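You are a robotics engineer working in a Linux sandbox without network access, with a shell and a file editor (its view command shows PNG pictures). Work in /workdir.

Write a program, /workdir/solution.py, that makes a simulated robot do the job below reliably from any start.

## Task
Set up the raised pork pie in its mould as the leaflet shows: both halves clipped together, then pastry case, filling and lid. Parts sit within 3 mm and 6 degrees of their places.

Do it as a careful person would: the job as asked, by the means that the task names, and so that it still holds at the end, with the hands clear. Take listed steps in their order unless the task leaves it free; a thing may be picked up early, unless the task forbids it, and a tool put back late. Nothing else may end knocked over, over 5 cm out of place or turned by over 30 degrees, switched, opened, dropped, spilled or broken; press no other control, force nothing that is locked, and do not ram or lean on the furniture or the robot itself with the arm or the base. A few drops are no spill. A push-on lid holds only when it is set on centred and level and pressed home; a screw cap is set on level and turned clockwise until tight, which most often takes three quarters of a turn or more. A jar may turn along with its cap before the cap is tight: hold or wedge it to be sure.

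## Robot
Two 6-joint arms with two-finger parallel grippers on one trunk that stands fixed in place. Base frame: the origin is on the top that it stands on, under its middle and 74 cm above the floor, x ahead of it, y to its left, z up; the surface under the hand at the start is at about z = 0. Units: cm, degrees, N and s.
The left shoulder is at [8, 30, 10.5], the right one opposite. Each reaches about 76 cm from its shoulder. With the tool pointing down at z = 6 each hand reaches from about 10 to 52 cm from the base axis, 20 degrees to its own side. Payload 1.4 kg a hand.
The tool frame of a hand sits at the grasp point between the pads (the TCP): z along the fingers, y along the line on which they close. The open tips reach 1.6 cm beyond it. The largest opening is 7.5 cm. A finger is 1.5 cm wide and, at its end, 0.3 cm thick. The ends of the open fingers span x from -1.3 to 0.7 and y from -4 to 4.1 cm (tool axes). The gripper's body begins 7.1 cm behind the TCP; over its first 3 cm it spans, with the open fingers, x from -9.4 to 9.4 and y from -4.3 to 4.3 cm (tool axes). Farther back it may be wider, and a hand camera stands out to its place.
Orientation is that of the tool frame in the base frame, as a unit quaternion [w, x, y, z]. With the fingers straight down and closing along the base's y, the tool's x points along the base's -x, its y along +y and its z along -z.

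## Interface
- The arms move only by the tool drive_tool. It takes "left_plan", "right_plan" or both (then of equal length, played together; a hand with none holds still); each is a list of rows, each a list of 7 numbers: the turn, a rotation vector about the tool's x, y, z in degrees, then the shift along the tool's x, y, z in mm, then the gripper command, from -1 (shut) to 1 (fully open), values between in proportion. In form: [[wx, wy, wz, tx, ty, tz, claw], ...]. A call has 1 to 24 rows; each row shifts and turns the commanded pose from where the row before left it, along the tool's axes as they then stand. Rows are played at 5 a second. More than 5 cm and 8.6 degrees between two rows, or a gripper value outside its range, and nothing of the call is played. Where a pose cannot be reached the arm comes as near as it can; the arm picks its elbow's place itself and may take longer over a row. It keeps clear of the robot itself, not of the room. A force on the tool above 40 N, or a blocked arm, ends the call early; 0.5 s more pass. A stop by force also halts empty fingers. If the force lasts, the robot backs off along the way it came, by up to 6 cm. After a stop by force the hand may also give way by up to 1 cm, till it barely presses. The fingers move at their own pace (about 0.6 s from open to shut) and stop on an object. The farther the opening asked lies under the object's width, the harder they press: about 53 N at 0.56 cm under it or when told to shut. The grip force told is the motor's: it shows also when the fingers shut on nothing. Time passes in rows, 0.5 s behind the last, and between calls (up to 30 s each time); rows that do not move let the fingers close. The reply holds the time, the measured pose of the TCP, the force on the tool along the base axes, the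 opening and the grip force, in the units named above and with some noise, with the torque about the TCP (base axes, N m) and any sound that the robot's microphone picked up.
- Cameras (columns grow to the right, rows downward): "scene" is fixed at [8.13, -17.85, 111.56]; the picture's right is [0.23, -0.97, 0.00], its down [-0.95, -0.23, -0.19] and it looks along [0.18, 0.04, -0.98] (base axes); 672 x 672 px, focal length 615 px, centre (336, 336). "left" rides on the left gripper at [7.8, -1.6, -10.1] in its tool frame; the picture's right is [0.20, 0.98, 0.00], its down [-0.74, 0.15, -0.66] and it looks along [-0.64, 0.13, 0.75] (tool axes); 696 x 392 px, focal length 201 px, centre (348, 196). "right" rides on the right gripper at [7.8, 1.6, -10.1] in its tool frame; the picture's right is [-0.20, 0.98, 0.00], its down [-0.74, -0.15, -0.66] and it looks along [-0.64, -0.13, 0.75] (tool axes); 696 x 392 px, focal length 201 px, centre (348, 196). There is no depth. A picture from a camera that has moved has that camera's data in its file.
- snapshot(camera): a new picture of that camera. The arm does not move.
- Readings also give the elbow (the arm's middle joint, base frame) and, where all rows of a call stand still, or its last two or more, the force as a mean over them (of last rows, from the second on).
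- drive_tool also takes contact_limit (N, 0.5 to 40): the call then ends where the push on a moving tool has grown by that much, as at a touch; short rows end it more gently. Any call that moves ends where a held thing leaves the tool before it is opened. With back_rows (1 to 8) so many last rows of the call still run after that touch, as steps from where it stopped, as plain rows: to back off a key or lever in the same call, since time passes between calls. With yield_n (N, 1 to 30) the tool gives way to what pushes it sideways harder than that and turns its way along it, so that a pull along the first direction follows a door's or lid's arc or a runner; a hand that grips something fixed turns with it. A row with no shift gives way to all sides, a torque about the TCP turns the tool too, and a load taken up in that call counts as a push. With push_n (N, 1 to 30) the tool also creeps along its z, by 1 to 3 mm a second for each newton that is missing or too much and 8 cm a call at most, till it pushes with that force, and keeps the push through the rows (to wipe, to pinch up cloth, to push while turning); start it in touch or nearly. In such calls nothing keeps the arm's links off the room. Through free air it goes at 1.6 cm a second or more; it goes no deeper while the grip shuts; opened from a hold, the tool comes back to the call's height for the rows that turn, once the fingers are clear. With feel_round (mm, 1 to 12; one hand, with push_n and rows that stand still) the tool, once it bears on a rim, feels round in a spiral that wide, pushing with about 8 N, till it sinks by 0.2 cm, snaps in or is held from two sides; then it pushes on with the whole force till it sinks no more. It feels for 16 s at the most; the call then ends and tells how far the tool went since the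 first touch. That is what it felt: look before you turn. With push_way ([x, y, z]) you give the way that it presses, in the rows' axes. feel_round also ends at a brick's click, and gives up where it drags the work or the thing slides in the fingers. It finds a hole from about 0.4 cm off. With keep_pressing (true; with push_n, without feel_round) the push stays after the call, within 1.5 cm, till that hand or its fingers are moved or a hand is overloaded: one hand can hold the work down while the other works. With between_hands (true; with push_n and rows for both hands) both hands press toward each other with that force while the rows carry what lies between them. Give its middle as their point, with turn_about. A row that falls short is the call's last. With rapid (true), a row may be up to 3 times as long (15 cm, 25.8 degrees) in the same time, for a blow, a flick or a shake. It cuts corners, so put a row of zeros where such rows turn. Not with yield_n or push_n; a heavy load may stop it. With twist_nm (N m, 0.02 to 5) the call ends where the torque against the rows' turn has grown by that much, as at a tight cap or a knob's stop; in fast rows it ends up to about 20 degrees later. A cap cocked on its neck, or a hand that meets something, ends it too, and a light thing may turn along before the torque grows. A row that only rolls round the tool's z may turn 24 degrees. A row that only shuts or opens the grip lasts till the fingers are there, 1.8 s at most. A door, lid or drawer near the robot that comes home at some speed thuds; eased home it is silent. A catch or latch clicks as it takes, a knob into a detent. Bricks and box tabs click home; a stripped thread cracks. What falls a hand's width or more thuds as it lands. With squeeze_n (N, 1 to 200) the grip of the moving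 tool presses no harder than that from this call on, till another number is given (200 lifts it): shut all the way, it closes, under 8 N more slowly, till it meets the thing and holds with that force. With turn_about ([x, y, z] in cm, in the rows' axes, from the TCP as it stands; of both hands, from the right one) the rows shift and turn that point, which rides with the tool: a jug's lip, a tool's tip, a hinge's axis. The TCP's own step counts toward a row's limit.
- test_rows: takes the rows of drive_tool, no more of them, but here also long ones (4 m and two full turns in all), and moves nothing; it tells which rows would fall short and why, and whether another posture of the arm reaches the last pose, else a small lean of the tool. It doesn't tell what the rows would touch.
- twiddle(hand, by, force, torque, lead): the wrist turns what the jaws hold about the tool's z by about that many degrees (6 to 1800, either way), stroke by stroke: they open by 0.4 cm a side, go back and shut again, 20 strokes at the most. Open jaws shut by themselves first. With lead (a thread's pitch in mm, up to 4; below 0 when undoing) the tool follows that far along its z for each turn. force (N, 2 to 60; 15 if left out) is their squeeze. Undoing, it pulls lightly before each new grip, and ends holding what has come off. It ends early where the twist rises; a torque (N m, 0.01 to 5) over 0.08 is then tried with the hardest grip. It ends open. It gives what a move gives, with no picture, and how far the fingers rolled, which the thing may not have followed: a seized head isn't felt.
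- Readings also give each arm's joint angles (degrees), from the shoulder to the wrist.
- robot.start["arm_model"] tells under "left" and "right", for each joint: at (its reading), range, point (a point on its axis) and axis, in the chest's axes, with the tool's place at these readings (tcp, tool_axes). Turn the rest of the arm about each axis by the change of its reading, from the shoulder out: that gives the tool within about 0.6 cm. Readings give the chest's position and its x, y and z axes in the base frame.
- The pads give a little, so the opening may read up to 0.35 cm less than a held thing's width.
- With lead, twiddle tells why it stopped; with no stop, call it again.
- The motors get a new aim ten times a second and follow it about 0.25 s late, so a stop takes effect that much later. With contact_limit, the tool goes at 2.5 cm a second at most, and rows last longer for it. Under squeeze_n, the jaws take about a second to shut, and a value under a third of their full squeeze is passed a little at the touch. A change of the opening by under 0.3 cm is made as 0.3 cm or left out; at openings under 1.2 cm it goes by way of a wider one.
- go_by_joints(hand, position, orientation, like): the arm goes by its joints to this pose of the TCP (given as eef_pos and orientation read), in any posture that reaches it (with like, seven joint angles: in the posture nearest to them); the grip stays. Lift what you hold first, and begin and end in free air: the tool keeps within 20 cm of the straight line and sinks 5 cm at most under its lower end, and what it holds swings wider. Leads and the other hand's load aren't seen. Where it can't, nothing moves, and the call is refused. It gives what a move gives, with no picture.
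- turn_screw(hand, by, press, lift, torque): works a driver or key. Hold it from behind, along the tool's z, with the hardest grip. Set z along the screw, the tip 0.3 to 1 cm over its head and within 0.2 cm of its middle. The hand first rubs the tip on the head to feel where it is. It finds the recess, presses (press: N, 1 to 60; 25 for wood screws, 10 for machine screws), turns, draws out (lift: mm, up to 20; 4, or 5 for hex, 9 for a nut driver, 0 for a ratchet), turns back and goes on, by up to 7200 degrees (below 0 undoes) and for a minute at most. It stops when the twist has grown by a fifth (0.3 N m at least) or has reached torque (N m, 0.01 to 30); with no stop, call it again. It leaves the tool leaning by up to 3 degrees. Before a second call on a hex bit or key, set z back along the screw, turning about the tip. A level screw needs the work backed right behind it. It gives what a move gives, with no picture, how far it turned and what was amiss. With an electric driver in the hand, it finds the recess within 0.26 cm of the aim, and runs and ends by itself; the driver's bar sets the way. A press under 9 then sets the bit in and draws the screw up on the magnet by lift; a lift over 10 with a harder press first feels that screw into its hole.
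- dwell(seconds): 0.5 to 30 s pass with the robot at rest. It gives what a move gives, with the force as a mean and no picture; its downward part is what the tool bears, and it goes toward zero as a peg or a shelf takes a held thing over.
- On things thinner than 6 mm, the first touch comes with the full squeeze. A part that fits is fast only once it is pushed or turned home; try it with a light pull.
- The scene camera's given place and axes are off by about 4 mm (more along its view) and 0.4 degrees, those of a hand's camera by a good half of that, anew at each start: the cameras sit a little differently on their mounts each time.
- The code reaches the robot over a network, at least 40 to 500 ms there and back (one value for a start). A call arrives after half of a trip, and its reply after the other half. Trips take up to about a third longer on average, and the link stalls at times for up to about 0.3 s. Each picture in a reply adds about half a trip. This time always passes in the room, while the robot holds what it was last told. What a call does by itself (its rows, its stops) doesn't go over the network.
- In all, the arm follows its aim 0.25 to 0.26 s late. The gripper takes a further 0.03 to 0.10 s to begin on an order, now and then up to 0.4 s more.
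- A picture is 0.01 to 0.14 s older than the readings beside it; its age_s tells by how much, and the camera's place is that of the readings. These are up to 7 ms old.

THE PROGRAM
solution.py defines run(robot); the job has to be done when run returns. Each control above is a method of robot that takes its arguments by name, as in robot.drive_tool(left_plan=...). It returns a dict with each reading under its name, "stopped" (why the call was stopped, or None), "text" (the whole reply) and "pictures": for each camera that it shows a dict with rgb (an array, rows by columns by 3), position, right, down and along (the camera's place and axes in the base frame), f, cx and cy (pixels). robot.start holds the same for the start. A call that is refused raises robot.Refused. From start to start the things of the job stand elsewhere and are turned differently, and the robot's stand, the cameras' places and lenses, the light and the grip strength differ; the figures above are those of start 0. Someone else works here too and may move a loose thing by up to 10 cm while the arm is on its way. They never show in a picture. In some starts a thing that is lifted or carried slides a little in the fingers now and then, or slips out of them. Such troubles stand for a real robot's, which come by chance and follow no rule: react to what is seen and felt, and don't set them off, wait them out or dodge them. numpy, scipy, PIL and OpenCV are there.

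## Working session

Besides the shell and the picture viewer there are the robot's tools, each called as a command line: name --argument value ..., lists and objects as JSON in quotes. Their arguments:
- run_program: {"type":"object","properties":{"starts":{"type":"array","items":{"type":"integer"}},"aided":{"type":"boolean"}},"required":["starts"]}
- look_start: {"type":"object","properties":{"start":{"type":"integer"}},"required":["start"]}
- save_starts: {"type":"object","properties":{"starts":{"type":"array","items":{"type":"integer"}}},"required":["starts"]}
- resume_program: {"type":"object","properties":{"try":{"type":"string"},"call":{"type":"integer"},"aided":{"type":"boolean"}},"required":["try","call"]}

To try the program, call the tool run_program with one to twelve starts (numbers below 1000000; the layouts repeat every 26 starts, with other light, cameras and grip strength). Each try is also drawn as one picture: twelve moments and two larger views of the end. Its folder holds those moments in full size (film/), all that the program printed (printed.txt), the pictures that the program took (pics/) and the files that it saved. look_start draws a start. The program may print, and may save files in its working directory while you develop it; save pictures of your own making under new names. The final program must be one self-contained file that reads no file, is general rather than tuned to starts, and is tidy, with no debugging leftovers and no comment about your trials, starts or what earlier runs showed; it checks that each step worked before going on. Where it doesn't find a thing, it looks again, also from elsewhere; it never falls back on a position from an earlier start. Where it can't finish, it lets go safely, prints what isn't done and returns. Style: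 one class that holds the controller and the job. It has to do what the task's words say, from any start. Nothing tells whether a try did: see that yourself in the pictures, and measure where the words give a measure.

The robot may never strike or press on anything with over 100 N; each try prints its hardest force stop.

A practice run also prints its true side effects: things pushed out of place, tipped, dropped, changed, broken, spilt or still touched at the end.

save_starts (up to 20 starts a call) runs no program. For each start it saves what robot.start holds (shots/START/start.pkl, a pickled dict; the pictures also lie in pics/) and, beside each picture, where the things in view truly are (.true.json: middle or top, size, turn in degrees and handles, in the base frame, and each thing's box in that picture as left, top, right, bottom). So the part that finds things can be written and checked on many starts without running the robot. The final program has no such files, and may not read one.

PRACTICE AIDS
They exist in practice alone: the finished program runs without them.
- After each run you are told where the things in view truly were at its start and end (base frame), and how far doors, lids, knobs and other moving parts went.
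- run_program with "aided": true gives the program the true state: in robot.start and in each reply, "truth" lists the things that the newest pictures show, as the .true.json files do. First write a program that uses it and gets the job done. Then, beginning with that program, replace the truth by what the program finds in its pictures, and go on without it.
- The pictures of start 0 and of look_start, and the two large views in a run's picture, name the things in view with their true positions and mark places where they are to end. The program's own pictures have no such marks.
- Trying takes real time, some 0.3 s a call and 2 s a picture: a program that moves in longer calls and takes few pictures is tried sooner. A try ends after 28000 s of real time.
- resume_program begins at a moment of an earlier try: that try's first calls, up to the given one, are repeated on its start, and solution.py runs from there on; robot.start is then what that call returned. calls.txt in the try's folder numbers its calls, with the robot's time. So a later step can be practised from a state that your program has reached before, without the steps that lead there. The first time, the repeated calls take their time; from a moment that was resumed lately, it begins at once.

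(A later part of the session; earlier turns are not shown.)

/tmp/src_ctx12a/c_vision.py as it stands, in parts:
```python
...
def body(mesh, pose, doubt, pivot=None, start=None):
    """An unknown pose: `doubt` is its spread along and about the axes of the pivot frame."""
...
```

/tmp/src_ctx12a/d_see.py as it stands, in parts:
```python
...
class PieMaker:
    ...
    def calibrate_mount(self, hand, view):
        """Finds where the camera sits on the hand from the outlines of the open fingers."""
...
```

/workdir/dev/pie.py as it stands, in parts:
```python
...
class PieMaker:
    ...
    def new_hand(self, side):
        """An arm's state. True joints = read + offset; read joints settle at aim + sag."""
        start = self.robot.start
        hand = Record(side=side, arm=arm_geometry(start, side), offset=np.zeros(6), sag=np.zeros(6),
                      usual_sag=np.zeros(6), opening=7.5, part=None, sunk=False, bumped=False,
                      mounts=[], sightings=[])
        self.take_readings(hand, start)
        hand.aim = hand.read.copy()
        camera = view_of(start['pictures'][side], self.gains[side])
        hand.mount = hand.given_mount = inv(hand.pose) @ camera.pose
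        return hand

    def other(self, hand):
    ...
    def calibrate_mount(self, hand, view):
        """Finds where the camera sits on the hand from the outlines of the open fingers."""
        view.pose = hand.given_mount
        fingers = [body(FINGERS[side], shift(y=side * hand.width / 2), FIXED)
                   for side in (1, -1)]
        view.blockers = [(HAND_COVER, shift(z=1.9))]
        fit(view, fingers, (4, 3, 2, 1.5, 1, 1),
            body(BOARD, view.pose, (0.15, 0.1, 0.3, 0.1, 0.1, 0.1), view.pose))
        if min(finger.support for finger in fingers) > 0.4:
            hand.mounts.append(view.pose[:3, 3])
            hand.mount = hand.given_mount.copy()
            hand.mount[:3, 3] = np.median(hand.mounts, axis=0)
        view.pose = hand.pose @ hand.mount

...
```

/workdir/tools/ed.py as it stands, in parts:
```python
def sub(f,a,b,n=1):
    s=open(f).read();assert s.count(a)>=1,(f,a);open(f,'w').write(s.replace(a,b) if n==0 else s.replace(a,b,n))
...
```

```bash
cd /workdir; cat src/g_job.py
```

```text
    # ------------------------------------------------------------ handling

    def approach(self, part):
        """Brings a hand over a part, and gives the take; or finds the part in place after all."""
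        take = self.choose_take(part)
        for _ in range(4):
            hand, hover = self.lookout(part, take)
            self.park(self.other(hand))
            hand.opening = 7.5
            self.travel(hand, hover)
            self.inspect(hand, part)
            take = None if self.is_seated(part) else self.choose_take(part)
            if not take and self.is_down(part):
                part.placed = True
            if part.placed:
                return None
            if not take:
                self.give_up_on(part, 'cannot be reached')
            gap, angle = apart(hover, self.lookout(part, take)[1])
            if take.hand is hand and gap < 3.5 and angle < 35:
                hand.opening = take.grip.opening
                self.tried_grips.append(take.grip)
                return take
        raise Setback(f'the {part.kind.name} keeps moving')

    def pick(self, part, take):
        """Takes a part and lifts it."""
        hand = take.hand
        for height in (3, 0):
            goal = within_reach(hand.arm, self.backed_off(part.pose @ take.on_part, height), 0)
            self.glide(hand, goal, pace=1.2)
            before = part.pose
            self.look(hand, self.on_its_own(part))
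            if part.support < SURE or apart(before, part.pose)[0] > 1:
                raise Setback(f'the {part.kind.name} is not where it was')
        self.settle(hand, part.pose @ take.on_part, (0.2, 0.2))
        self.look(hand, self.on_its_own(part))
        if apart(hand.pose, part.pose @ take.on_part)[0] > 0.9:
            raise Setback('the hand cannot be lined up')
        self.close_on(hand, part, take.grip)
        self.glide(hand, within_reach(hand.arm, self.backed_off(hand.pose, 3), 0), pace=0.8)
        self.look(hand)

    def close_on(self, hand, part, grip):
        """Shuts the fingers, which centre the part between them, and checks their width."""
        sort = part.kind
        off = inv(hand.pose) @ part.pose @ grip.pose
        self.set_fingers(hand, 0, rows=8, squeeze_n=sort.squeeze)
        if not 0.68 * grip.width < hand.width < grip.width + 0.45:
            raise Setback(f'the fingers missed the {sort.name}')
        hand.part, hand.grip, hand.mesh, hand.support = part, grip, sort.mesh, 0
        hand.sunk = hand.bumped = part.put_in = False
        hand.hold = hand.grasp = (frame(off[:3, 3] * (1, 0, 1), rotvec(off) * (0, 1, 0))
                                  @ inv(grip.pose))

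    def let_go(self, hand, extra=1.2):
        """Opens the fingers a little round the part; higher up, if a rim is in their way."""
        self.leave_hand(hand)
        opening = min(max(hand.width, hand.grip.width) + extra, 7.5)
        self.set_fingers(hand, opening, rows=3)
        for _ in range(3):
            if hand.width < opening - 0.35:
                self.set_fingers(hand, hand.width - 0.4, rows=3)
                self.dip(hand, -0.6)
                self.set_fingers(hand, opening, rows=3)

    def line_up(self, hand, goal, tolerance, away=UP, moves=6):
        """Steers the tool to the pose that `goal` gives, looking after each move."""
        for _ in range(moves):
            if norm(self.misses(hand, hand.pose, goal(), tolerance)).max() < 1:
                return
            if norm(self.misses(hand, hand.pose, goal(), (0.5, 0.5))).max() > 1:
                self.glide(hand, goal(), pace=0.8)
            else:
                self.settle(hand, goal(), tolerance, away)
            self.watch_mould(hand)
        if norm(self.misses(hand, hand.pose, goal(), tolerance)).max() > 4:
            raise Setback('the hand cannot be lined up')

    def height_over(self, hand, goal):
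        """How far the held part's foot is above where it would be with the tool at the goal."""
        return (self.key_points(hand, hand.pose) - self.key_points(hand, goal))[:4, 2].mean()

    def put_aside(self, hand):
        """Stands the held part on the board, to be taken in another way, or else puts it back."""
        part = hand.part
        release = self.good_stopover(part, hand, hand.grip, hand.hold)
        if release is None:
            release = part.pose
        self.travel(hand, within_reach(hand.arm, shift(z=2.5) @ release @ inv(hand.hold)))
        self.look(hand)
        self.glide(hand, within_reach(hand.arm, shift(z=0.7) @ release @ inv(hand.hold), 0), pace=0.6)
        self.look(hand)
        points = apply(hand.pose @ hand.hold, part.kind.points)
        by_its_ends = abs(hand.pose[2, 1]) > 0.6
        gap = 0.15 if by_its_ends else 0.3 if part.kind is FILLING else -0.05
        self.dip(hand, (points[:, 2] - self.ground(points)).min() - gap)
        if by_its_ends:
            self.let_go(hand, 0.7)
            self.glide(hand, within_reach(hand.arm, self.drawn_back(hand.pose), 0), pace=0.4)
        else:
            self.let_go(hand)
        part.pose = self.at_rest(part.kind, levelled(part.pose, 0) if tilt(part.pose) < 45 else part.pose)
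        self.glide(hand, within_reach(hand.arm, shift(z=3.5) @ hand.pose), pace=1)

    def slide_in(self, hand, tool):
        """Feels for the plate beside a half's place, then swings the half in by the wrist."""
        outward = (tool() @ hand.hold)[:3, 1]
        self.line_up(hand, lambda: self.short_of(hand, tool(z=0.6), -0.7 * outward, WRIST),
                     (0.25, 0.15), outward + UP)
        self.dip(hand, self.height_over(hand, tool()) + 0.25)
        floor = self.height_over(hand, tool())
        self.dip(hand, -0.2)
        for press in (0.05, 0.15, 0.25):
            goal = tool(y=-press - 0.1 * len(self.placed(HALF)), z=floor + 0.2)
            self.nudge(hand, self.best_turn(hand, goal, (0.1, 0.5), [WRIST]), outward, free=False)
            self.watch_mould(hand)
            flanges = apply(inv(tool() @ hand.hold) @ hand.pose @ hand.hold, [(6, 0, 0), (-6, 0, 0)])
            if flanges[:, 1].max() < 0.13 and abs(flanges[:, 0].mean()) < 0.2:
                break
        self.dip(hand, max(0.15, self.height_over(hand, tool(z=floor)) + 0.1), run_up=0)

    def lower_in(self, hand, tool):
        """Finds the mouth of the held part's place with a short dip, then takes it down."""
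        sort = hand.part.kind
        out, probe = 0.25 * (sort is CLIP), sort.mouth - 0.6
        for x, y in ((0, 0), (0, 0), (0.12, 0), (-0.12, 0), (0, 0.1), (0, -0.1)):
            self.line_up(hand, lambda: self.short_of(hand, tool(out + x, y, sort.mouth), -0.6 * UP,
                                                     SHOULDER), (sort.leeway, 0.2))
            self.dip(hand, self.height_over(hand, tool(z=probe)))
            hand.bumped = True
            self.watch_mould(hand)
            if self.height_over(hand, tool(z=probe)) < 0.3:
                break
            self.dip(hand, -0.7)
            self.watch_mould(hand)
        else:
            raise Setback(f'the {sort.name} does not go in')
        hand.sunk, drop = True, self.drop_of(hand)
        for height in np.linspace(probe, drop, 1 + max(1, round((probe - drop) / 1.8)))[1:]:
            self.glide(hand, tool(out, 0, height), pace=0.4, free=False)
            self.watch_mould(hand)
            if self.height_over(hand, tool(z=height)) > 0.5:
                raise Setback(f'the {sort.name} sticks on its way down')

    @staticmethod
    def drop_of(hand):
        """How high over its place the held part is trimmed: the fingers stay out of any rim."""
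        sort = hand.part.kind
        if sort not in (CASE, FILLING):
            return sort.drop
        return sort.mouth + 0.4 - apply(inv(hand.hold), FINGERTIPS)[:, 2].min()

    def held_place(self, hand, x=0.0, z=0.0):
        """The tool's pose with the held part so far from the leaflet's place for it."""
        place = self.place_near(hand.part.kind, hand.pose @ hand.hold)
        return place @ shift(x, 0, z) @ inv(hand.hold)

    def trim(self, hand):
        """Steers a part that is all but down by the wrist alone, which shoves nothing far.

        A clip is pushed a little too far inward, so that the flanges stop it.
        """
        for _ in range(5):
            goal = self.held_place(hand, -0.08 * (hand.part.kind is CLIP), self.drop_of(hand))
            if self.height_over(hand, goal) < -0.2:
                self.dip(hand, self.height_over(hand, goal))
            elif norm(self.misses(hand, hand.pose, goal, (0.11, 9))).max() > 1:
                turn = self.best_turn(hand, goal, (0.1, 1), [WRIST])
                self.nudge(hand, turn, away=None, free=False, run_up=0)
            else:
                return
            self.watch_mould(hand)

    def seat(self, hand, planned):
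        """Carries the held part to its place."""
        part, sort = hand.part, hand.part.kind

        def tool(x=0.0, y=0.0, z=0.0):
            seat = min(self.seats(part), key=lambda seat: apart(seat, planned)[1])
            return seat @ shift(x, y, z) @ inv(hand.hold)

        def above():
            pose = tool(y=1.1, z=6.4) if sort is HALF else tool(z=sort.mouth + 1.5)
            return within_reach(hand.arm, pose)

        self.travel(hand, above())
        self.watch_mould(hand, anew=True)
        if self.base.support < SURE:
            self.survey()
            self.travel(hand, above())
            self.watch_mould(hand, anew=True)
        self.line_up(hand, above, (0.4, 0.5) if sort is HALF else (1, 1))
        if sort is HALF:
            self.slide_in(hand, tool)
        else:
            self.lower_in(hand, tool)

    def true_up(self, part, take):
        """Shuts the fingers just where a part belongs, which pushes it there from close by."""
        hand = take.hand

        def goal():
            return self.place_near(part.kind, part.pose) @ take.on_part

        for height in (3, 0):
            self.glide(hand, within_reach(hand.arm, self.backed_off(goal(), height), 0), pace=1)
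            self.watch_mould(hand)
        self.line_up(hand, goal, (0.1, 0.25))
        self.close_on(hand, part, take.grip)
        hand.sunk = True
        self.watch_mould(hand)

    def centre_filling(self, hand):
        """Pinches the rim of the case, whose soft wall then pushes the filling to the middle."""
        def goal():
            place = self.place_near(FILLING, hand.pose @ inv(hand.grip.pose))
            return shift(z=1.85) @ place @ hand.grip.pose

        self.set_fingers(hand, 7.5, rows=3)
        self.glide(hand, goal(), pace=0.8)
        self.watch_mould(hand)
        self.line_up(hand, goal, (0.12, 0.12), moves=4)
        self.set_fingers(hand, 0, rows=8, squeeze_n=CASE.squeeze)
        self.set_fingers(hand, 7.5, rows=3)

    def draw_off(self, hand, part):
        """Lifts the empty hand off a part, and looks at it."""
        self.glide(hand, within_reach(hand.arm, self.backed_off(hand.pose, 4), 0), pace=1)
        return self.inspect(hand, part)

    def leave_in_place(self, hand):
        """Lets go of a part that is in its place, and checks it and the parts before it."""
        part, sort = hand.part, hand.part.kind
        if sort is not HALF:
            self.trim(hand)
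        if sort in (CLIP, LID):
            self.dip(hand, max(0.1, self.height_over(hand, self.held_place(hand)) + 0.05), run_up=0)
        self.let_go(hand)
        if sort is LID:  # its soft chimney may have sat nearer to one finger; both now centre it
            for opening in (hand.grip.width + 0.05, hand.opening):
                self.set_fingers(hand, opening, rows=5)
        part.pose, part.put_in = levelled(part.pose, self.place_near(sort, part.pose)[2, 3]), True
        view = self.draw_off(hand, part)
        for _ in range(2 * (sort is FILLING)):
            if self.is_down(part) and abs((inv(self.base.pose) @ part.pose)[1, 3]) > 0.14:
                self.centre_filling(hand)
                view = self.draw_off(hand, part)
        for other in self.placed(HALF) + self.placed(CLIP):
            self.check_unmoved(view, other)
        if not self.is_seated(part):
            print('The {} is {:.1f} cm and {:.0f} degrees off its place.'.format(
                sort.name, *self.misfit(part)))
            part.doubts += 1

    def check_unmoved(self, view, part):
        """Has a placed part looked at again if it seems to have been pushed away."""
        self.focus(view, [part])
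        found = self.seated_fit(view, part)
        if found.support > 0.35 and found.shown > 0.3:
            part.pose = found.pose
            if not self.is_near_place(part, (0.35 + 0.1 * part.doubts, 6)):
                part.placed, part.doubts = False, part.doubts + 1

    def is_seated(self, part):
        """Counts a part as placed if it is near enough; each correction makes it more lenient."""
        leniency = 1 + 0.25 * max(0, part.doubts - 1)
        if self.is_near_place(part, leniency * np.array(part.kind.tolerance)):
            part.placed, self.tried_grips = True, []
        return part.placed

    # ------------------------------------------------------------ the steps

    def get_bearings(self):
        """Finds the board roughly, to move the arms clear of it, and then again in full view."""
        view = self.scene_view(anew=True)
        for hand in self.hands:
            self.choose_berth(hand, view)
            self.park(hand)
        self.scene_view(anew=True)

    def survey(self):
        for hand in self.hands:
            self.park(hand)
        self.take_stock(self.scene_view())

    def hunches(self, part):
        """Where to look first for a part that is missing after it left the hand."""
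        if part.left_at is None:
            return []
        poses = self.seats(part) if part.put_in or part.kind in FOODS else []
        fallen = self.at_rest(part.kind, levelled(part.left_at, 0))
        poses.insert(len(poses) * (norm((fallen - self.base.pose)[:2, 3]) < 6), fallen)
        return [pose for pose in poses if not self.is_mirage(part.kind, pose)]

    def hunt(self, part):
        """Looks for a missing part with the arms elsewhere: from above, and from the hands.

        A hand is rolled a quarter turn, so that its wide picture takes in the arm's own foot.
        """
        for hand, bearing in itertools.product(self.hands, (50, 0, -50)):
            self.park(self.other(hand))
            self.travel(hand, self.beside_foot(hand, bearing) @ spin(z=90))
            self.take_stock(self.scene_view())
            if part.pose is None:
                found = self.search(self.look(hand), part, hand.pose[:3, 3], 25)
                part.pose = found.pose if found and found.rating >= 0.4 else None
            if part.pose is not None:
                return
        self.mirages.clear()
        if part is not self.base and part.put_in:
            print(f'The {part.kind.name} was let go in its place, and shows nowhere else.')
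            part.pose, part.placed, part.doubts = self.seats(part)[0], True, 2
        raise Setback(f'the {part.kind.name} is not in sight')

    def to_do(self):
        return [part for part in self.parts if not part.placed]

    def next_part(self):
        """The first part that is not in place, or its twin while that one gives trouble."""
        twins = [part for part in self.to_do() if part.kind is self.to_do()[0].kind]
        return min(twins, key=lambda part: part.tries // 4)

    def empty_hands(self):
        for hand in self.hands:
            if hand.part:
                self.put_aside(hand)

    def step(self):
        """Takes the next part to its place, or to where it can be taken there from."""
        self.empty_hands()
        self.survey()
        if not self.to_do():
            return
        part = self.next_part()
        if self.base.pose is None:
            self.hunt(self.base)
        if part.pose is None:
            part.pose = next(iter(self.hunches(part)), None)
        if part.pose is None:
            self.hunt(part)
        take = self.approach(part)
        if take and self.is_down(part):
            self.true_up(part, take)
            self.leave_in_place(take.hand)
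        elif take:
            self.pick(part, take)
            if take.seat is not None:
                self.fit_in(take)

    def fit_in(self, take):
        """Seats the held part. A mishap may shift halves that are not yet held by the case."""
        try:
            self.seat(take.hand, take.seat)
        except Setback:
            if not self.placed(CASE) and norm((take.hand.pose - self.base.pose)[:2, 3]) < 10:
                for half in self.placed(HALF):
                    half.placed = False
            raise
        self.leave_in_place(take.hand)

    def back_off(self):
        """Lifts the hands clear after a setback."""
        for hand in self.hands:
            if not hand.part and hand.opening == 0:
                self.set_fingers(hand, hand.width + 1.2)
            if hand.pose[2, 3] < 14:
                way = UP if abs(hand.pose[2, 1]) > 0.6 else self.way_out(hand.pose)
                lifted = frame((6 if hand.part else 4) * way) @ hand.pose
                self.glide(hand, within_reach(hand.arm, lifted, 0), pace=0.8)
            hand.sunk = False

    def set_down(self):
        """Lowers what is still held straight down, as far as there is room, and lets it go."""
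        for hand in self.hands:
            if hand.part:
                obstacles, goal = self.obstacles(hand), hand.pose
                while min(self.load_clearance(hand.mesh, goal @ hand.hold, obstacles),
                          self.clearance(hand, goal, hand.width + 1.2, obstacles)) > 0.4:
                    goal = shift(z=-0.2) @ goal
                self.glide(hand, within_reach(hand.arm, goal, 0), pace=0.8)
                self.let_go(hand)
        self.back_off()

    def attempt(self, action):
        """Does something; after a setback, backs off and gives False."""
        try:
            action()
            return True
        except Setback as setback:
            print(f'Setback: {setback}.')
            if action != self.back_off:
                self.attempt(self.back_off)
            return False

    def insist(self, action):
        return any(self.attempt(action) for _ in range(3))

    def run(self):
        self.insist(self.get_bearings)
        while self.board is not None and self.to_do() and self.next_part().tries < 12:
            self.next_part().tries += 1
            self.attempt(self.step)
            if not self.to_do():
                self.insist(self.survey)
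        if self.board is not None and self.to_do():
            if not self.insist(self.empty_hands):
                self.insist(self.set_down)
            self.insist(self.survey)
        left = ', '.join(part.kind.name for part in self.to_do())
        print(f'Not in place: {left}.' if left else 'The pie is set up.')


def run(robot):
    PieMaker(robot).run()
```

```bash
cd /workdir; cat dev/t_cal.py; cat dev/harness.py; cat tools/log.sh tools/sum.sh; cat tools/ed.py
```

```text
"""mount calibration on start pictures"""
import sys,pickle,glob,re
from dbg import *
class Fake:
    def __init__(s,st):s.start=st
def cal(m,h,pic,starts,width):
    v=view_of(pic,m.gains[h.side]);v.blockers=[(HAND_COVER,shift(z=1.9))];res=[]
    for x,y,z in starts:
        v.pose=h.given_mount@shift(x,y,z)
        f=[body(FINGERS[s],shift(y=s*width/2),FIXED) for s in(1,-1)]
        fit(v,f,(4,3,2,1.5,1,1),body(BOARD,h.given_mount,(.2,.15,.4,.1,.1,.1),h.given_mount,start=v.pose))
        res.append((min(x.support for x in f),(inv(h.given_mount)@v.pose)[:3,3]))
    return res
sts=[(d.split('/')[-1],pickle.load(open(d+'/start.pkl','rb'))) for d in glob.glob('../shots/*')]+[(d[8:],pickle.load(open(d+'/calls.pkl','rb'))[0]) for d in glob.glob('../runs/040*')+glob.glob('../runs/031_start113')]
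allm=[];sup=[]
for n,st in sts:
    m=PieMaker(Fake(st))
    for h in m.hands:
        r=cal(m,h,st['pictures'][h.side],[(0,0,0),(.35,0,0),(-.35,0,0),(0,.3,0),(0,-.3,0),(0,0,.6),(0,0,-.6)],h.width);b=max(r,key=lambda e:e[0]);allm.append(b[1]);sup.append(b[0])
        if b[0]<.55 or norm(b[1]-r[0][1])>.06:print(n,h.side,'%.2f'%r[0][0],r[0][1],'-> %.2f'%b[0],b[1],[round(x[0],2) for x in np.array(r,object)])
print(np.mean(allm,0),np.std(allm,0),np.abs(allm).max(0),np.percentile(sup,[0,5,50,95]))
"""dev only: records replies, logs what the controller does, saves overlays."""
import pickle,traceback,time,os,zlib,json
from dbg import *
import pie
class Rec:
    def __init__(s,robot):s.r=robot;s.start=robot.start;s.Refused=robot.Refused;s.drop=None;s.calls=[];s.truth=robot.start.get('truth');s.last=robot.start
    def __getattr__(s,n):
        def f(**k):
            key=[q for q in k if q.endswith('_plan')]
            drop=n=='drive_tool' and s.drop is not None and s.drop[0]-len(k[key[0]])<=0
            if n=='drive_tool' and s.drop is not None:
                s.drop[0]-=len(k[key[0]])
                if drop:
                    for row in k[key[0]][-3:]:row[6]=s.drop[1]
                    s.drop=None
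            r=getattr(s.r,n)(**k)
            if drop:r=dict(r);r['stopped']='injected: the held thing left the tool'
            s.calls.append((n,k,r));s.truth=r.get('truth') or s.truth
            if 'clock' in r:s.last=r
            return r
        return f
class Replay:
    class Refused(Exception):pass
    def __init__(s,path):s.start,s.log=pickle.load(open(path,'rb'));s.i=0
    def __getattr__(s,n):
        def f(**k):
            if s.i>=len(s.log):raise SystemExit('end of log')
            m,k0,r=s.log[s.i];s.i+=1
            if m!=n or k.get('camera')!=k0.get('camera'):raise SystemExit(f'diverged at {s.i}')
            return r
        return f
def f6(T):return '[%.2f %.2f %.2f|%.1f %.1f %.1f]'%(*T[:3,3],*rotvec(T))
def nm(p):return p.kind.name.split()[1]
class Dev(pie.PieMaker):
    def __init__(s,robot,out='.'):
        s.out=out;s.f=open(out+'/dev.log','w');s.depth=0;s.n=0;s.states=[];os.makedirs(out+'/ov',exist_ok=True);super().__init__(robot);s.cfg=json.load(open('/workdir/dev/inject.json'));s.rng=np.random.default_rng(zlib.crc32(robot.start['pictures']['scene']['rgb'].tobytes()))
    def say(s,*a):print('%3d'%len(s.robot.calls),' '*s.depth,*a,file=s.f,flush=True)
    def save(s,v,items,text):
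        v=pie.Record(**{**vars(v),'mask':None});k=len(s.robot.calls);cv2.imwrite(f'{s.out}/ov/{k:03d}.jpg',draw(v,items,2,None,f'{k} {text}')[...,::-1],[1,92])
    def look(s,hand,*stages):
        before=hand.pose;s.view=None;watched=[p for ps,*_ in stages for p in ps];g=hand.part and hand.grasp
        try:return super().look(hand,*stages)
        finally:
            v=s.view;t=f'look {hand.side[0]} fix {norm(hand.pose[:3,3]-before[:3,3]):.2f} brd {s.bs:.2f}';T=s.robot.truth
            def err(kind,pose):
                e=T and vs_truth(s,pie.Record(kind=kind,pose=pose),T)
                return ' e(%.1f %.1f %.1f %.0f %d/%d)'%(*e[0],e[1],*e[2]) if e else ''
            items=[(BOARD,s.board,(0,255,255))]+[(p.kind.mesh,p.pose) for p in watched if p.pose is not None]
            if hand.part:
                t+=f' held {hand.support:.2f} at {f6(inv(s.base.pose)@hand.pose@hand.hold)}{err(hand.part.kind,hand.pose@hand.hold)} Fz{hand.force[2]}';items.append((hand.mesh,hand.pose@hand.hold,(0,0,255)))
                if hand.grasp is not g:t+=' SLID'+f6(hand.grasp@inv(g)) if sum(apart(hand.grasp,g))>.02 else ''
            for p in watched:
                if p.pose is None:continue
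                q=inv(s.base.pose if p.placed else s.board)@p.pose
                t+=f' {nm(p)} {getattr(p,"support",0):.2f}/{getattr(p,"shown",0):.1f}[%.2f %.2f %.1f]'%(*q[:2,3],heading(q))+(err(p.kind,p.pose) if not hand.part and p is watched[-1] else '')
            s.say(t)
            if v is not None:s.save(v,items,'')
            s.states.append(dict(call=len(s.robot.calls),side=hand.side,cam=hand.pose@hand.mount,tool=hand.pose,width=hand.width,board=s.board,held=hand.part and (nm(hand.part),hand.pose@hand.hold),grasp=g,parts=[(nm(p),p.pose,p.placed) for p in s.standing()]))
    def snapshot(s,c):s.view=super().snapshot(c);return s.view
    bs=0
    def register(s,*a,**k):r=super().register(*a,**k);s.bs=r.support;return r
    def inspect(s,hand,part):
        r=super().inspect(hand,part);e=s.robot.truth and vs_truth(s,part,s.robot.truth)
        s.say('inspect',nm(part),'%.2f'%s.rating,f6(inv(s.board)@part.pose),'e(%.1f %.1f %.1f %.0f %d/%d)'%(*e[0],e[1],*e[2]) if e else '');s.save(s.view,[(BOARD,s.board,(0,255,255)),(part.kind.mesh,part.pose)],'inspect');return r
    def seated_fit(s,v,p):r=super().seated_fit(v,p);s.rating=r.rating;p.support=r.support;return r
    def resting_fit(s,*a):r=super().resting_fit(*a);s.rating=r.rating;return r
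    def check_unmoved(s,v,p):
        super().check_unmoved(v,p);s.say(' unmoved' if p.placed else 'DOUBT moved',nm(p),'s%.2f'%p.support,f6(inv(s.base.pose)@p.pose))
    def take_stock(s,v):
        super().take_stock(v);t=[]
        for p in [s.base]+s.parts:
            if p.placed or any(p is h.part for h in s.hands):continue
            e=p.pose is not None and s.robot.truth and vs_truth(s,p,s.robot.truth)
            if p.pose is None:t.append(nm(p)+' MISSING')
            elif e and (norm(e[0])>1.4 or abs(e[1])>8 or abs(e[2][0]-e[2][1])>9):t.append(f'{nm(p)} off {e[0].round(0)} {e[1]:.0f} {e[2]}')
        s.say('stock',*t);s.save(v,[(BOARD,s.board,(0,255,255))]+[(p.kind.mesh,p.pose) for p in s.standing()],'stock')
    def choose_take(s,part):
        t=super().choose_take(part)
        if not t:s.say('take',nm(part),'NONE');return t
        s.say('take',nm(part),t.hand.side,'%.1f'%t.cost,f6(t.on_part@POINTING_DOWN),'TRUE-UP' if not hasattr(t,'seat') else 'aside' if t.seat is None else '',joints_for(t.hand.arm,part.pose@t.on_part).round());return t
    def nudge(s,hand,turn,*a,**k):
        r=hand.read;super().nudge(hand,turn,*a,**k);s.say(' nudge',' '.join('J%d %.2f(%+.2f)'%(i+1,turn[i],hand.read[i]-r[i]-turn[i]) for i in range(6) if turn[i] or abs(hand.read[i]-r[i])>.15))
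    def glide(s,hand,*goals,**k):
        super().glide(hand,*goals,**k);s.say(' glide',hand.side[0],len(goals),goals[-1][:3,3].round(),'miss',hand.pose[:3,3]-goals[-1][:3,3])
    def set_fingers(s,hand,o,*a,**k):
        super().set_fingers(hand,o,*a,**k);s.say('fingers',round(o,2),'->',hand.width,s.robot.last[hand.side+'_grasp_force'],'N')
    def back_off(s):
        import sys;s.setbacks+=1;s.say('SETBACK',sys.exc_info()[1]);super().back_off()
    def check_stay(s,v,part):
        s.focus(v,[part]);a=rated_fit(v,part.kind,part.pose,FLAT,.2).support;b=s.search(v,part,part.pose[:3,3],14) if a<.55 else None
        s.say(' stay',nm(part),'%.2f'%a,b and '%.2f at %.1f'%(b.rating,norm(apply(b.pose-part.pose,part.kind.centre))));super().check_stay(v,part)
    def is_seated(s,part):
        r=super().is_seated(part)
        if s.is_at_mould(part):s.say('SEATED',nm(part),part.placed,'s%.2f'%getattr(part,'support',0),'%.2f %.1f'%s.misfit(part),f6(inv(s.base.pose)@part.pose),'TRUE',true_on_base(s.robot.truth))
        return r
    def sweep(s,hand,stops):
        k=hand.part and nm(hand.part)
        if k and s.cfg.get(k) and tilt(hand.pose@hand.hold)<30 and hand.grip.rest is None and any(hand.grip is g for g in hand.part.kind.grips):
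            s.cfg[k]-=1;s.inject=s.rng.uniform(*s.cfg.get('frac',(.3,1)))
        super().sweep(hand,stops)
    inject=0
    def step(s):
        if s.setbacks>=s.cfg.get('max',7):raise RuntimeError('too many setbacks')
        if s.cfg.get('until') and s.to_do() and nm(s.next_part())==s.cfg['until']:raise RuntimeError('far enough')
        super().step()
    setbacks=0
    def hunt(s,part):
        s.say('HUNT',nm(part));s.setbacks+=2;super().hunt(part)
    def facing_fit(s,v,part,pose):
        r=super().facing_fit(v,part,pose);s.say(' facing','x',r.pose[:3,0].round(1),'z',r.pose[:3,2].round(1),'s%.2f'%r.support);return r
    def play(s,hand,aims,**k):
        if s.inject:
            aims=aims[:max(4,int(len(aims)*s.inject))];s.say('INJECT',nm(hand.part),'%.2f'%s.inject);s.inject=0;s.setbacks-=1
            if len(aims)%24 in(1,2):aims=aims[:-2]
            s.robot.drop=[len(aims),min(1,(hand.grip.width+1.5)/3.75-1)]
            try:super().play(hand,aims,**k)
            finally:hand.aim=np.clip(aims[-1],JOINT_LOW+1,JOINT_HIGH-1)
        super().play(hand,aims,**k)
        for line in s.robot.last['text'].split('\n'):
            if any(w in line.lower() for w in('sound','heard','microphone','short','click','thud')):s.say('!!',line[:200])
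def go(robot,out='.',main=None):
    r=Rec(robot);m=Dev(r,out)
    try:main(m) if main else m.run()
    except Exception as e:
        m.say(traceback.format_exc());print('FAILED',repr(e)[:300])
    finally:
        if not isinstance(robot,Replay):pickle.dump((r.start,r.calls),open(out+'/calls.pkl','wb'))
        pickle.dump(m.states,open(out+'/states.pkl','wb'))
#!/bin/sh
# log.sh run from to : compact log
awk -v a=${2:-0} -v b=${3:-99999} '$1>=a && $1<=b' runs/$1*/dev.log | grep -v "${SKIP:-glide\|nudge\|stay}" | sed 's/look \([rl]\) fix/\1/; s/ brd//; s/  */ /g; s/-0\.0\([] |)]\)/0\1/g; s/0\.0\([] |)]\)/0\1/g;s/\([^0-9]\)0\./\1./g' | cut -c1-${W:-200}
#!/bin/sh
# sum.sh RUNNO : setbacks and seats of each try
for d in /workdir/runs/$1*/; do echo "== $(basename $d) $(tail -1 $d/dev.log | cut -c1-4)"; grep -h "SETBACK\|SEATED\|Error\|INJECT\|HUNT\|DOUBT\|!!\|stock .*\(MISS\|off\)" $d/dev.log | sed 's/  */ /g; s/SEATED \([a-z]*\) True/\1/; s/-0\.0\([] |)]\)/0\1/g; s/0\.0\([] |)]\)/0\1/g;s/\([^0-9]\)0\./\1./g; s/a move was stopped: stopped in//; s/; the commanded pose.*//;s/array//g' | awk '{ if ($0 ~ /TRUE/ && $2!="lid") { n=substr($2,1,3); if ($2=="SEATED") n=substr($3,1,3); split($0,a,"TRUE"); s=""; r=a[2]; while (match(r, n "\\([^)]*\\)")) { s=s " " substr(r,RSTART+3,RLENGTH-3); r=substr(r,RSTART+RLENGTH)}; print a[1] "T" s } else print }' | cut -c1-${W:-220}; done
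def sub(f,a,b,n=1):
    s=open(f).read();assert s.count(a)>=1,(f,a);open(f,'w').write(s.replace(a,b) if n==0 else s.replace(a,b,n))
def between(f,a,b,new):
    s=open(f).read();i=s.index(a);j=s.index(b,i) if b else len(s);open(f,'w').write(s[:i]+new+s[j:])
A,B,C,D,E,F,G=['/workdir/src/'+n+'.py' for n in 'a_geometry b_shapes c_vision d_see e_move f_plan g_job'.split()];H='/workdir/dev/harness.py'
```

```bash
cd /workdir; PYTHONPATH=tools python3 - <<'EOF'
from ed import *
sub(D,"""        hand.mount = hand.given_mount = inv(hand.pose) @ camera.pose
""","""        hand.mount = hand.given_mount = inv(hand.pose) @ camera.pose
        self.calibrate_mount(hand, camera)
""")
sub(D,"""        view.pose = hand.given_mount
        fingers""","""        view.pose = hand.mount
        fingers""")
sub(D,"""            body(BOARD, view.pose, (0.15, 0.1, 0.3, 0.1, 0.1, 0.1), view.pose))
        if min(finger.support for finger in fingers) > 0.4:""","""            body(BOARD, hand.given_mount, (0.2, 0.15, 0.4, 0.1, 0.1, 0.1), view.pose, view.pose))
        if min(finger.support for finger in fingers) > (0.4 if hand.mounts else 0.3):""")
EOF
SKIP="stay" W=190 tools/log.sh 040_start125 40 215
```

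```text
 40 nudge J2 .19(-.19)
 41 fingers 1.42 -> 1.42 .1 N
 42 glide l 1 [31. -7. 11.] miss [ .05 -.06 .03]
 43 l .06 .87 base .74/.7[.11 .05 -.1] e(.1 -.1 -.1 -0 0/0)
 43 inspect half .63 [.03 -.06 1.80|0 0 179.7] e(-.2 .1 0 1 0/0)
 43 SEATED half True s.53 .14 .3 [-.07 -.11 .30|-.1 -.2 179.8] TRUE hal(0 .05 0 -1/0)
 46 glide l 3 [ 1. 57. 17.] miss [. .11 .04]
 47 stock
 47 take half left .8 [.44 3.98 2.60|10.7 122.0 122.0] aside [ -9. 19. 100. 50. 1. 3.]
 49 glide l 3 [40. 25. 10.] miss [-.18 .06 .12]
 50 l .48 .79
 50 inspect half .50 [-29.25 6.24 .67|68.5 -77.8 -81.9] e(0 0 .5 -1 92/90)
 50 take half left .6 [.44 3.98 2.60|10.7 122.0 122.0] aside [ -8. 14. 107. 44. 3. 4.]
 51 glide l 1 [40. 25. 8.] miss [-.13 .02 -.2 ]
 52 l .39 .71 half .48/1.0[-29.26 6.17 -103.4] e(0 0 .5 -1 92/90)
 53 glide l 1 [40. 25. 5.] miss [-.04 -.04 .11]
 54 l .04 .62 half .49/1.0[-29.30 6.29 -102.4] e(0 0 .5 -0 91/90)
 55 nudge J2 .27(-.23) J4 -.38(+.33) J5 .00(+.15) J6 .00(+.18)
 56 nudge J2 .31(+.35) J4 -.21(-.24)
 57 nudge J2 -.42(-.13) J4 .00(+.21) J6 .73(-.15)
 58 l .08 .66 half .49/1.0[-29.35 6.26 -102.4] e(0 0 .5 -0 91/90)
 59 fingers 0 -> 5.14 55.9 N
 60 glide l 1 [40. 25. 8.] miss [-.03 -.03 -.14]
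 61 l .10 .73 held .42 at [-29.42 5.93 1.99|66.1 -80.6 -79.8] e(-.1 0 .6 -2 93/90) Fz-2.2
 63 glide l 3 [42. 14. 8.] miss [-.16 .17 -.49]
 64 l .09 .50 held .51 at [-21.15 10.34 2.21|3.1 32.4 167.7] e(-.3 0 .1 -4 22/19) Fz-1.1
 65 glide l 1 [42. 14. 6.] miss [-.26 .06 -.4 ]
 66 l .08 .41 held .47 at [-20.92 10.25 .43|2.1 30.3 167.6] e(-.3 0 .1 -5 21/20) Fz.0
 67 nudge J2 .36(+.21) J4 .00(-.33) J5 .00(+.16)
 68 fingers 5.9 -> 5.95 .2 N
 69 glide l 1 [38. 16. 6.] miss [ .35 -.29 .79]
 70 glide l 1 [39. 15. 10.] miss [ .25 -.17 .38]
 73 glide l 3 [ 1. 57. 17.] miss [-.1 -.2 .16]
 74 stock
 74 take half left 5.1 [-.48 3.20 4.60|0 -20 0] [ -27. 30. 80. 76. -19. -108.]
 76 glide l 3 [41. 13. 12.] miss [ .17 -.13 -.23]
 77 l .41 .87
 77 inspect half .43 [-20.82 10.46 1.50|0 0 173.3] e(-.1 0 0 0 0/0)
 77 take half left 6.5 [1.11 3.12 4.60|-2.5 -19.9 -14.1] [-25. 27. 84. 70. -20. -95.]
 78 glide l 1 [42. 15. 9.] miss [-.12 -.03 -.25]
 79 l .23 .87 half .53/.8[-20.82 10.48 173.4] e(-.1 0 0 0 0/0)
 80 glide l 1 [42. 15. 6.] miss [ .1 -.11 .17]
 81 l .16 .81 half .51/.9[-20.80 10.44 173.8] e(-.1 0 0 1 0/0)
 82 nudge J2 .38(+.19) J3 .00(+.38) J4 .00(-.48) J5 -.32(+.03)
 83 nudge J2 -.44(+.02) J3 .00(+.32) J5 .00(-.15)
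 84 l .04 .87 half .48/.9[-20.78 10.44 173.7] e(-.1 0 0 1 0/0)
 85 fingers 0 -> .26 56.0 N
 86 glide l 1 [42. 15. 9.] miss [-.1 .1 -.56]
 87 l .10 .86 held .46 at [-20.84 10.12 2.43|-2.3 .5 173.4] e(-.1 -.1 0 -2 2/1) Fz-1.5
 90 glide l 3 [38. -9. 13.] miss [ .35 .32 -.98]
 91 l .20 .85 held .51 at [-.05 1.70 5.55|2.0 -4.0 1.0] e(0 .3 0 -0 4/5) Fz-2.1 base .62/.3[.11 .06 0] base .62/.3[.11 .06 0] half .56/.5[-.07 -.12 179.8]
 92 glide l 1 [38. -9. 13.] miss [ .2 -.01 -1. ]
 93 l .07 .85 held .52 at [.28 1.48 5.42|3.4 -3.4 .5] e(0 .2 0 0 5/5) Fz-.7 base .65/.3[.11 .04 -.4] base .65/.3[.11 .04 -.4] half .58/.5[-.08 -.11 179.9]
 94 glide l 1 [38. -9. 13.] miss [ .1 .18 -.56]
 95 l .05 .85 held .50 at [.09 1.35 5.86|3.5 -3.7 -.2] e(0 .3 0 -0 5/5) Fz-.7 base .64/.3[.11 .06 -.3] base .64/.3[.11 .06 -.3] half .60/.4[-.08 -.10 -180]
 96 glide l 1 [38. -9. 13.] miss [ .15 -.05 -.27]
 97 l .02 .85 held .53 at [.34 1.54 6.16|4.3 -4.4 .1] e(0 .2 0 -0 6/6) Fz-.7 base .65/.3[.11 .03 -.4] base .65/.3[.11 .03 -.4] half .59/.5[-.08 -.10 180]
 98 glide l 1 [38. -9. 7.] miss [.14 .01 .23]
 99 l .18 .86 held .52 at [-.12 .76 1.12|2.3 -.4 -.2] e(0 .1 0 -0 2/2) Fz-1.0 base .64/.4[.07 .03 -.2] base .64/.4[.07 .03 -.2] half .38/.8[-.08 -.10 -179.9]
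100 nudge J2 .37(-.15) J4 .00(-.24) J5 .00(-.15) J6 -.57(+.44)
101 nudge J2 .00(+.40) J3 .27(-.08) J4 .00(+.19) J6 .00(-.24)
102 nudge J2 -.36(+.31) J3 .00(-.26) J4 .00(+.33)
103 l .08 .87 held .46 at [-.41 .68 .72|2.7 1.2 -1.1] e(0 .2 0 -1 3/1) Fz-2.9 base .65/.4[.00 .04 -.1] base .65/.4[.00 .04 -.1] half .35/.8[-.08 -.10 -179.6]
104 nudge J2 -.07(+.01) J3 .00(+.57) J4 -.65(-.26) J5 .36(-.17) J6 -1.33(-.06)
105 nudge J1 .00(-.19) J2 -.33(+.31) J3 .00(-.19) J4 -.17(+.33)
106 nudge J3 -.34(+.85) J4 .00(-.33)
107 l .13 .86 held .47 at [-.20 .52 .47|2.4 1.0 0] e(.1 .3 0 -1 3/1) Fz-1.9 base .68/.4[-.03 .03 0] base .68/.4[-.03 .03 0] half .39/.8[-.07 -.11 -179.6]
108 nudge J2 -.41(+.18) J3 .00(-.33) J4 -.28(+.15)
109 l .05 .87 held .47 at [.02 .63 .82|2.7 .4 .2] e(.1 .3 0 -1 3/1) Fz-2.7 base .66/.4[-.05 .04 -.2] base .66/.4[-.05 .04 -.2] half .41/.8[-.06 -.09 -179.9]
110 nudge J2 1.03(-1.05) J3 .00(+.56) J4 .00(-.44) J5 .00(-.15) J6 .00(-.21)
111 nudge J2 -.25(+.13) J3 .00(-.32) J4 .00(+.23) J5 .00(+.15) J6 .00(+.20)
112 nudge J3 .00(-.22) J4 1.16(-.51) J5 1.57(-.37) J6 -.31(-.04)
113 l .07 .88 held .46 at [.13 .06 .97|.7 -.6 0] e(0 .3 0 -1 1/1) Fz-2.6 base .64/.4[.03 .03 .1] base .64/.4[.03 .03 .1] half .34/.6[-.07 -.11 -179.4]
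114 nudge J3 .00(-.48) J4 .69(+.19) J5 .35(-.27) J6 -.50(+.21)
115 l .03 .87 held .49 at [-.03 -.13 1.15|.3 -.1 .4] e(0 .2 .1 -2 0/1) Fz-.5 base .68/.4[-.02 .04 .1] base .68/.4[-.02 .04 .1] half .38/.6[-.06 -.10 -179.7]
116 nudge J2 .75(-.52) J5 .00(+.23)
117 fingers 1.46 -> 1.46 0 N
118 glide l 1 [37. -9. 11.] miss [ .26 -.31 1. ]
119 l .33 .85 base .67/.3[.02 .03 -.1] e(0 0 -.1 -0 0/0)
119 inspect half .55 [.20 .01 2.30|2.5 .5 .6] e(.1 .3 .3 -1 3/3)
119 unmoved half s.45 [.06 -.34 .30|0 0 -179.7]
119 SEATED half False s.45 .62 2.7 [.19 -.02 .80|2.6 .4 .7] TRUE hal(.5 -.25 .3 2/3) hal(.1 -.35 0 2/0)
122 glide l 3 [ 1. 57. 17.] miss [ .03 -.3 -.13]
123 stock
123 take half right 1.2 [.68 3.20 4.58|15.7 0 179.3] TRUE-UP [ 37. 22. 89. 60. -7. -53.]
125 glide r 2 [37. -8. 13.] miss [ .09 -.12 -.06]
126 r .50 .85 base .72/.5[.06 .02 -.3] e(0 -.1 -.1 -0 0/0)
126 inspect half .55 [.52 -.07 2.13|3.2 .8 1.6] e(0 .1 .1 -0 3/3)
126 SEATED half False s.45 .67 3.9 [.46 -.10 .63|3.4 .8 1.8] TRUE hal(.5 -.25 .3 2/3) hal(.1 -.35 0 2/0)
126 take half right 1.2 [.68 3.20 4.58|15.7 0 179.3] TRUE-UP [ 37. 21. 92. 59. -7. -54.]
127 glide r 1 [37. -8. 9.] miss [-.16 -.03 -.17]
128 r .07 .85 base .61/.5[.12 .02 -.4] base .61/.5[.12 .02 -.4] half .35/.7[.03 -.32 -179.5] e(0 .1 0 -1 0/0)
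129 glide r 1 [37. -8. 6.] miss [-.22 -.06 -.15]
130 r .06 .87 base .58/.6[.15 .01 -.5] base .58/.6[.15 .01 -.5] half .33/.6[.05 -.32 -179.3] e(0 0 0 -1 0/0)
131 nudge J2 .00(+.19) J3 -.36(-.82) J4 .00(+.29) J5 .45(-.30)
132 nudge J3 .54(+.16) J5 .20(+.11)
133 r .01 .86 base .61/.6[.10 .01 -.6] base .61/.6[.10 .01 -.6] half .29/.6[.07 -.33 -179.1] e(0 0 0 -1 0/0)
134 fingers 0 -> .34 55.3 N
135 r .06 .86 held .26 at [.30 .04 .90|-1.9 1.6 -1.2] e(0 -.1 .4 4 2/2) Fz.1 base .51/.5[.12 -.03 0] base .51/.5[.12 -.03 0] half .17/.9[.07 -.33 -179.1]
136 fingers 1.54 -> 1.54 0 N
137 glide r 1 [37. -8. 10.] miss [-.18 -.01 -.45]
138 r .09 .84 base .55/.6[.06 -.01 -.5] e(0 -.1 -.1 -0 0/0)
138 inspect half .57 [.18 .02 1.82|-.1 1.1 -3.8] e(0 -.1 0 2 1/0)
138 unmoved half s.24 [.07 -.33 .30|0 0 -179.1]
138 SEATED half False s.47 .27 3.5 [.13 .03 .31|.1 1.1 -3.3] TRUE hal(.2 .05 0 -5/0) hal(-.2 -1.1 0 -12/0)
141 glide r 3 [ 1. -57. 17.] miss [ .03 -.63 .02]
142 stock
142 take half right 1.5 [.48 3.20 4.60|31.3 0 177.3] TRUE-UP [ 32. 19. 96. 53. -17. -52.]
144 glide r 1 [37. -8. 12.] miss [ .01 .02 -.22]
145 r .20 .86 base .57/.4[.09 -.02 -.3] e(0 -.1 -.1 -0 0/0)
145 inspect half .52 [.30 .00 1.81|0 0 -3.5] e(0 -.1 0 2 0/0)
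145 SEATED half True s.42 .31 3.1 [.22 .02 .30|.2 0 -3.1] TRUE hal(.2 .05 0 -5/0) hal(-.2 -1.1 0 -12/0)
147 glide r 3 [ 1. -57. 17.] miss [ .04 -.59 -.06]
148 stock
148 take clip right 2.6 [.48 -.00 5.40|31.3 0 177.3] [ 61. 21. 92. 50. -11. -31.]
151 glide r 1 [25. 5. 13.] miss [ .12 -.01 -.16]
152 r .28 .83
152 facing x [ . -1. -.] z [ . -. 1.] s.52
152 inspect clip .50 [-12.93 -9.38 1.50|0 0 -1.6] e(.1 -.1 0 -2 0/0)
152 take clip right 2.6 [.48 -.00 5.40|31.3 0 177.3] [ 61. 20. 93. 49. -9. -26.]
153 glide r 1 [25. 5. 10.] miss [-.01 -.21 -.47]
154 r .18 .82 clip .46/1.0[-12.95 -9.39 -3.0] e(.1 0 0 -3 0/0)
155 glide r 1 [25. 5. 7.] miss [-.16 .01 -.1 ]
156 r .03 .83 clip .46/1.0[-13.06 -9.42 -1.4] e(.1 .1 0 -1 0/0)
157 nudge J4 -.35(+.29)
158 r .03 .82 clip .41/1.0[-13.07 -9.41 -.7] e(.1 .1 0 -1 0/0)
159 fingers 0 -> 1.15 55.8 N
160 glide r 1 [25. 5. 10.] miss [-.06 .06 -.2 ]
161 r .11 .81 held .43 at [-13.10 -9.54 2.61|.2 -.1 -2.5] e(.1 .2 0 1 0/1) Fz-.4
163 glide r 4 [ 34. -14. 14.] miss [-.07 .1 .25]
164 r .29 .86 held .52 at [6.32 -.25 7.25|.8 .2 -1.4] e(0 .2 0 1 1/1) Fz-.9 SLID[.09 .00 .24|0 0 0] base .55/.8[.13 .03 -.2] base .55/.8[.13 .03 -.2] half .22/.7[.07 -.33 -179.1] half .37/.5
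165 glide r 1 [ 34. -15. 13.] miss [ .02 .11 -.08]
166 r .04 .85 held .47 at [6.40 -.28 5.99|.8 .3 -1.4] e(.1 .2 -.1 1 1/1) Fz.2 base .53/.7[.16 .05 -.3] base .53/.7[.16 .05 -.3] half .16/.6[.07 -.33 -179.1] half .38/.5[.19 .00 -3.6]
167 nudge J2 2.08(-.14) J3 .00(+.30) J4 .00(-.49) J6 .00(-.16)
168 r .06 .87 held .53 at [6.33 -.25 4.86|-.7 -.2 -1.3] e(.1 .2 0 1 1/1) Fz-.4 base .52/.8[.17 .05 -.4] base .52/.8[.17 .05 -.4] half .18/.6[.07 -.33 -179.1] half .36/.4[.19 .01 -3.6]
169 glide r 1 [ 34. -15. 10.] miss [-.05 .03 -.1 ]
170 r .04 .86 held .50 at [6.51 -.39 2.67|-.1 -.2 -1.0] e(.1 .2 0 1 0/1) Fz-.8 base .49/.8[.20 .07 -.6] base .49/.8[.20 .07 -.6] half .11/.4[.07 -.33 -179.1] half .42/.2[.19 .01 -3.6]
171 glide r 1 [ 34. -15. 8.] miss [-.04 .12 .11]
172 r .06 .86 held .44 at [6.51 -.36 .63|-.1 -.3 -1.1] e(0 .2 -.1 1 0/1) Fz-.4 base .48/.8[.18 .05 -.6] base .48/.8[.18 .05 -.6] half .06/.3[.07 -.33 -179.1] half .47/.1[.19 .01 -3.6]
173 nudge J3 .00(+.37) J4 -.84(-.12) J5 -.69(+.24) J6 -.91(-.12)
174 r .03 .86 held .46 at [6.21 -.07 .57|.6 .5 -.1] e(0 .2 0 1 1/1) Fz.9 base .48/.8[.23 .05 -.5] base .48/.8[.23 .05 -.5] half .05/.3[.07 -.33 -179.1] half .47/.1[.19 .01 -3.6]
175 nudge J4 -.26(+.06) J5 -.24(+.23) J6 .09(+.41)
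176 r .02 .87 held .47 at [6.16 .00 .56|.8 .6 -.6] e(.1 .2 0 0 1/1) Fz.6 base .51/.8[.22 .05 -.5] base .51/.8[.22 .05 -.5] half .05/.3[.07 -.33 -179.1] half .39/.1[.19 .01 -3.6]
177 nudge J2 .58(-.23) J4 .00(-.17)
178 fingers 2.4 -> 2.35 .1 N
179 glide r 1 [ 34. -14. 11.] miss [.04 .17 .05]
180 r .07 .86 base .50/.8[.16 .02 -.3] e(0 -.2 -.1 -0 0/0)
180 inspect clip .70 [6.51 -.05 1.82|-.1 0 -4.3] e(.1 0 0 -3 0/0)
180 unmoved half s.23 [.07 -.33 .30|0 0 -179.1]
180 unmoved half s.47 [.29 .07 .30|.1 0 -4.1]
180 SEATED clip True s.60 .20 4.1 [6.35 -.04 .30|0 0 -4.1] TRUE hal(.2 .15 0 -4/0) hal(-.2 -1.1 0 -12/0) cli(.15 -.1 0 -1/0)
182 glide r 3 [ 1. -57. 17.] miss [ .14 -.29 .13]
183 stock
183 take clip right 11.5 [-.61 .12 5.37|-7.0 -10 -.6] [ 23. -6. 123. 74. 7. 112.]
185 glide r 1 [ 25. -20. 13.] miss [ .27 .11 -.11]
186 r .34 .81
186 facing x [-. -1. .] z [ . -. 1.] s.35
186 inspect clip .38 [12.98 -9.45 1.50|0 0 -2.5] e(.1 0 0 -2 0/0)
186 take clip right 1.1 [.61 -.00 5.38|15.7 0 179.3] aside [ 29. -13. 128. 60. -9. -58.]
188 glide r 1 [ 25. -21. 13.] miss [.33 .21 .12]
189 r .17 .80
189 facing x [-. -1. .] z [-. . 1.] s.45
189 inspect clip .42 [12.99 -9.38 1.50|0 0 -.8] e(.1 0 0 -1 0/0)
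189 take clip right 1.1 [.61 -.00 5.38|15.7 0 179.3] aside [ 29. -13. 128. 60. -9. -60.]
190 glide r 1 [ 25. -21. 10.] miss [-.04 .02 -.06]
191 r .07 .78 clip .41/1.0[12.99 -9.39 0] e(.1 0 0 0 0/0)
192 glide r 1 [ 25. -21. 7.] miss [-.06 -.04 -.11]
193 r .15 .80 clip .46/1.0[12.98 -9.35 -4.4] e(.1 0 0 -4 0/0)
194 nudge J2 -.61(-.02) J4 -1.03(-.12) J5 .62(+.06) J6 4.62(+.38)
195 r .06 .77 clip .34/1.0[13.03 -9.32 -5.4] e(.2 0 0 -5 0/0)
196 fingers 0 -> 1.15 56.6 N
197 glide r 1 [ 25. -21. 10.] miss [-.02 .01 -.17]
198 r .08 .70 held .40 at [12.90 -9.35 2.73|1.2 0 -4.6] e(.1 0 -.1 1 1/1) Fz-.6
202 glide r 5 [34. 7. 9.] miss [-.27 -.11 -.12]
203 r .42 .85 held .49 at [-14.96 -.72 1.98|-.4 -.4 -69.2] e(.2 -.1 0 1 1/1) Fz.1
204 glide r 1 [34. 7. 8.] miss [-.14 .18 .12]
205 r .03 .86 held .45 at [-15.40 -.26 .82|-.3 .2 -69.3] e(.1 -.1 0 0 0/0) Fz.1
206 nudge J2 1.13(-.98) J3 .00(+1.62) J4 .00(-1.04)
207 fingers 2.4 -> 2.45 0 N
208 glide r 1 [33. 7. 10.] miss [-.18 -.06 -.41]
211 glide r 3 [ 1. -57. 17.] miss [ .03 -.48 .13]
212 stock
212 take clip left 2.9 [.48 -.00 5.40|31.3 0 177.3] [-42. 15. 100. 56. -18. -61.]
214 glide l 2 [33. 7. 13.] miss [ .13 -.43 .18]
215 l .15 .90
215 facing x [-.9 -.3 -. ] z [-. . 1.] s.55
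215 inspect clip .55 [-15.14 -.30 1.50|0 0 -69.5] e(.1 0 0 1 0/0)
215 take clip left 2.9 [.48 -.00 5.40|31.3 0 177.3] [-42. 15. 100. 56. -18. -61.]
```

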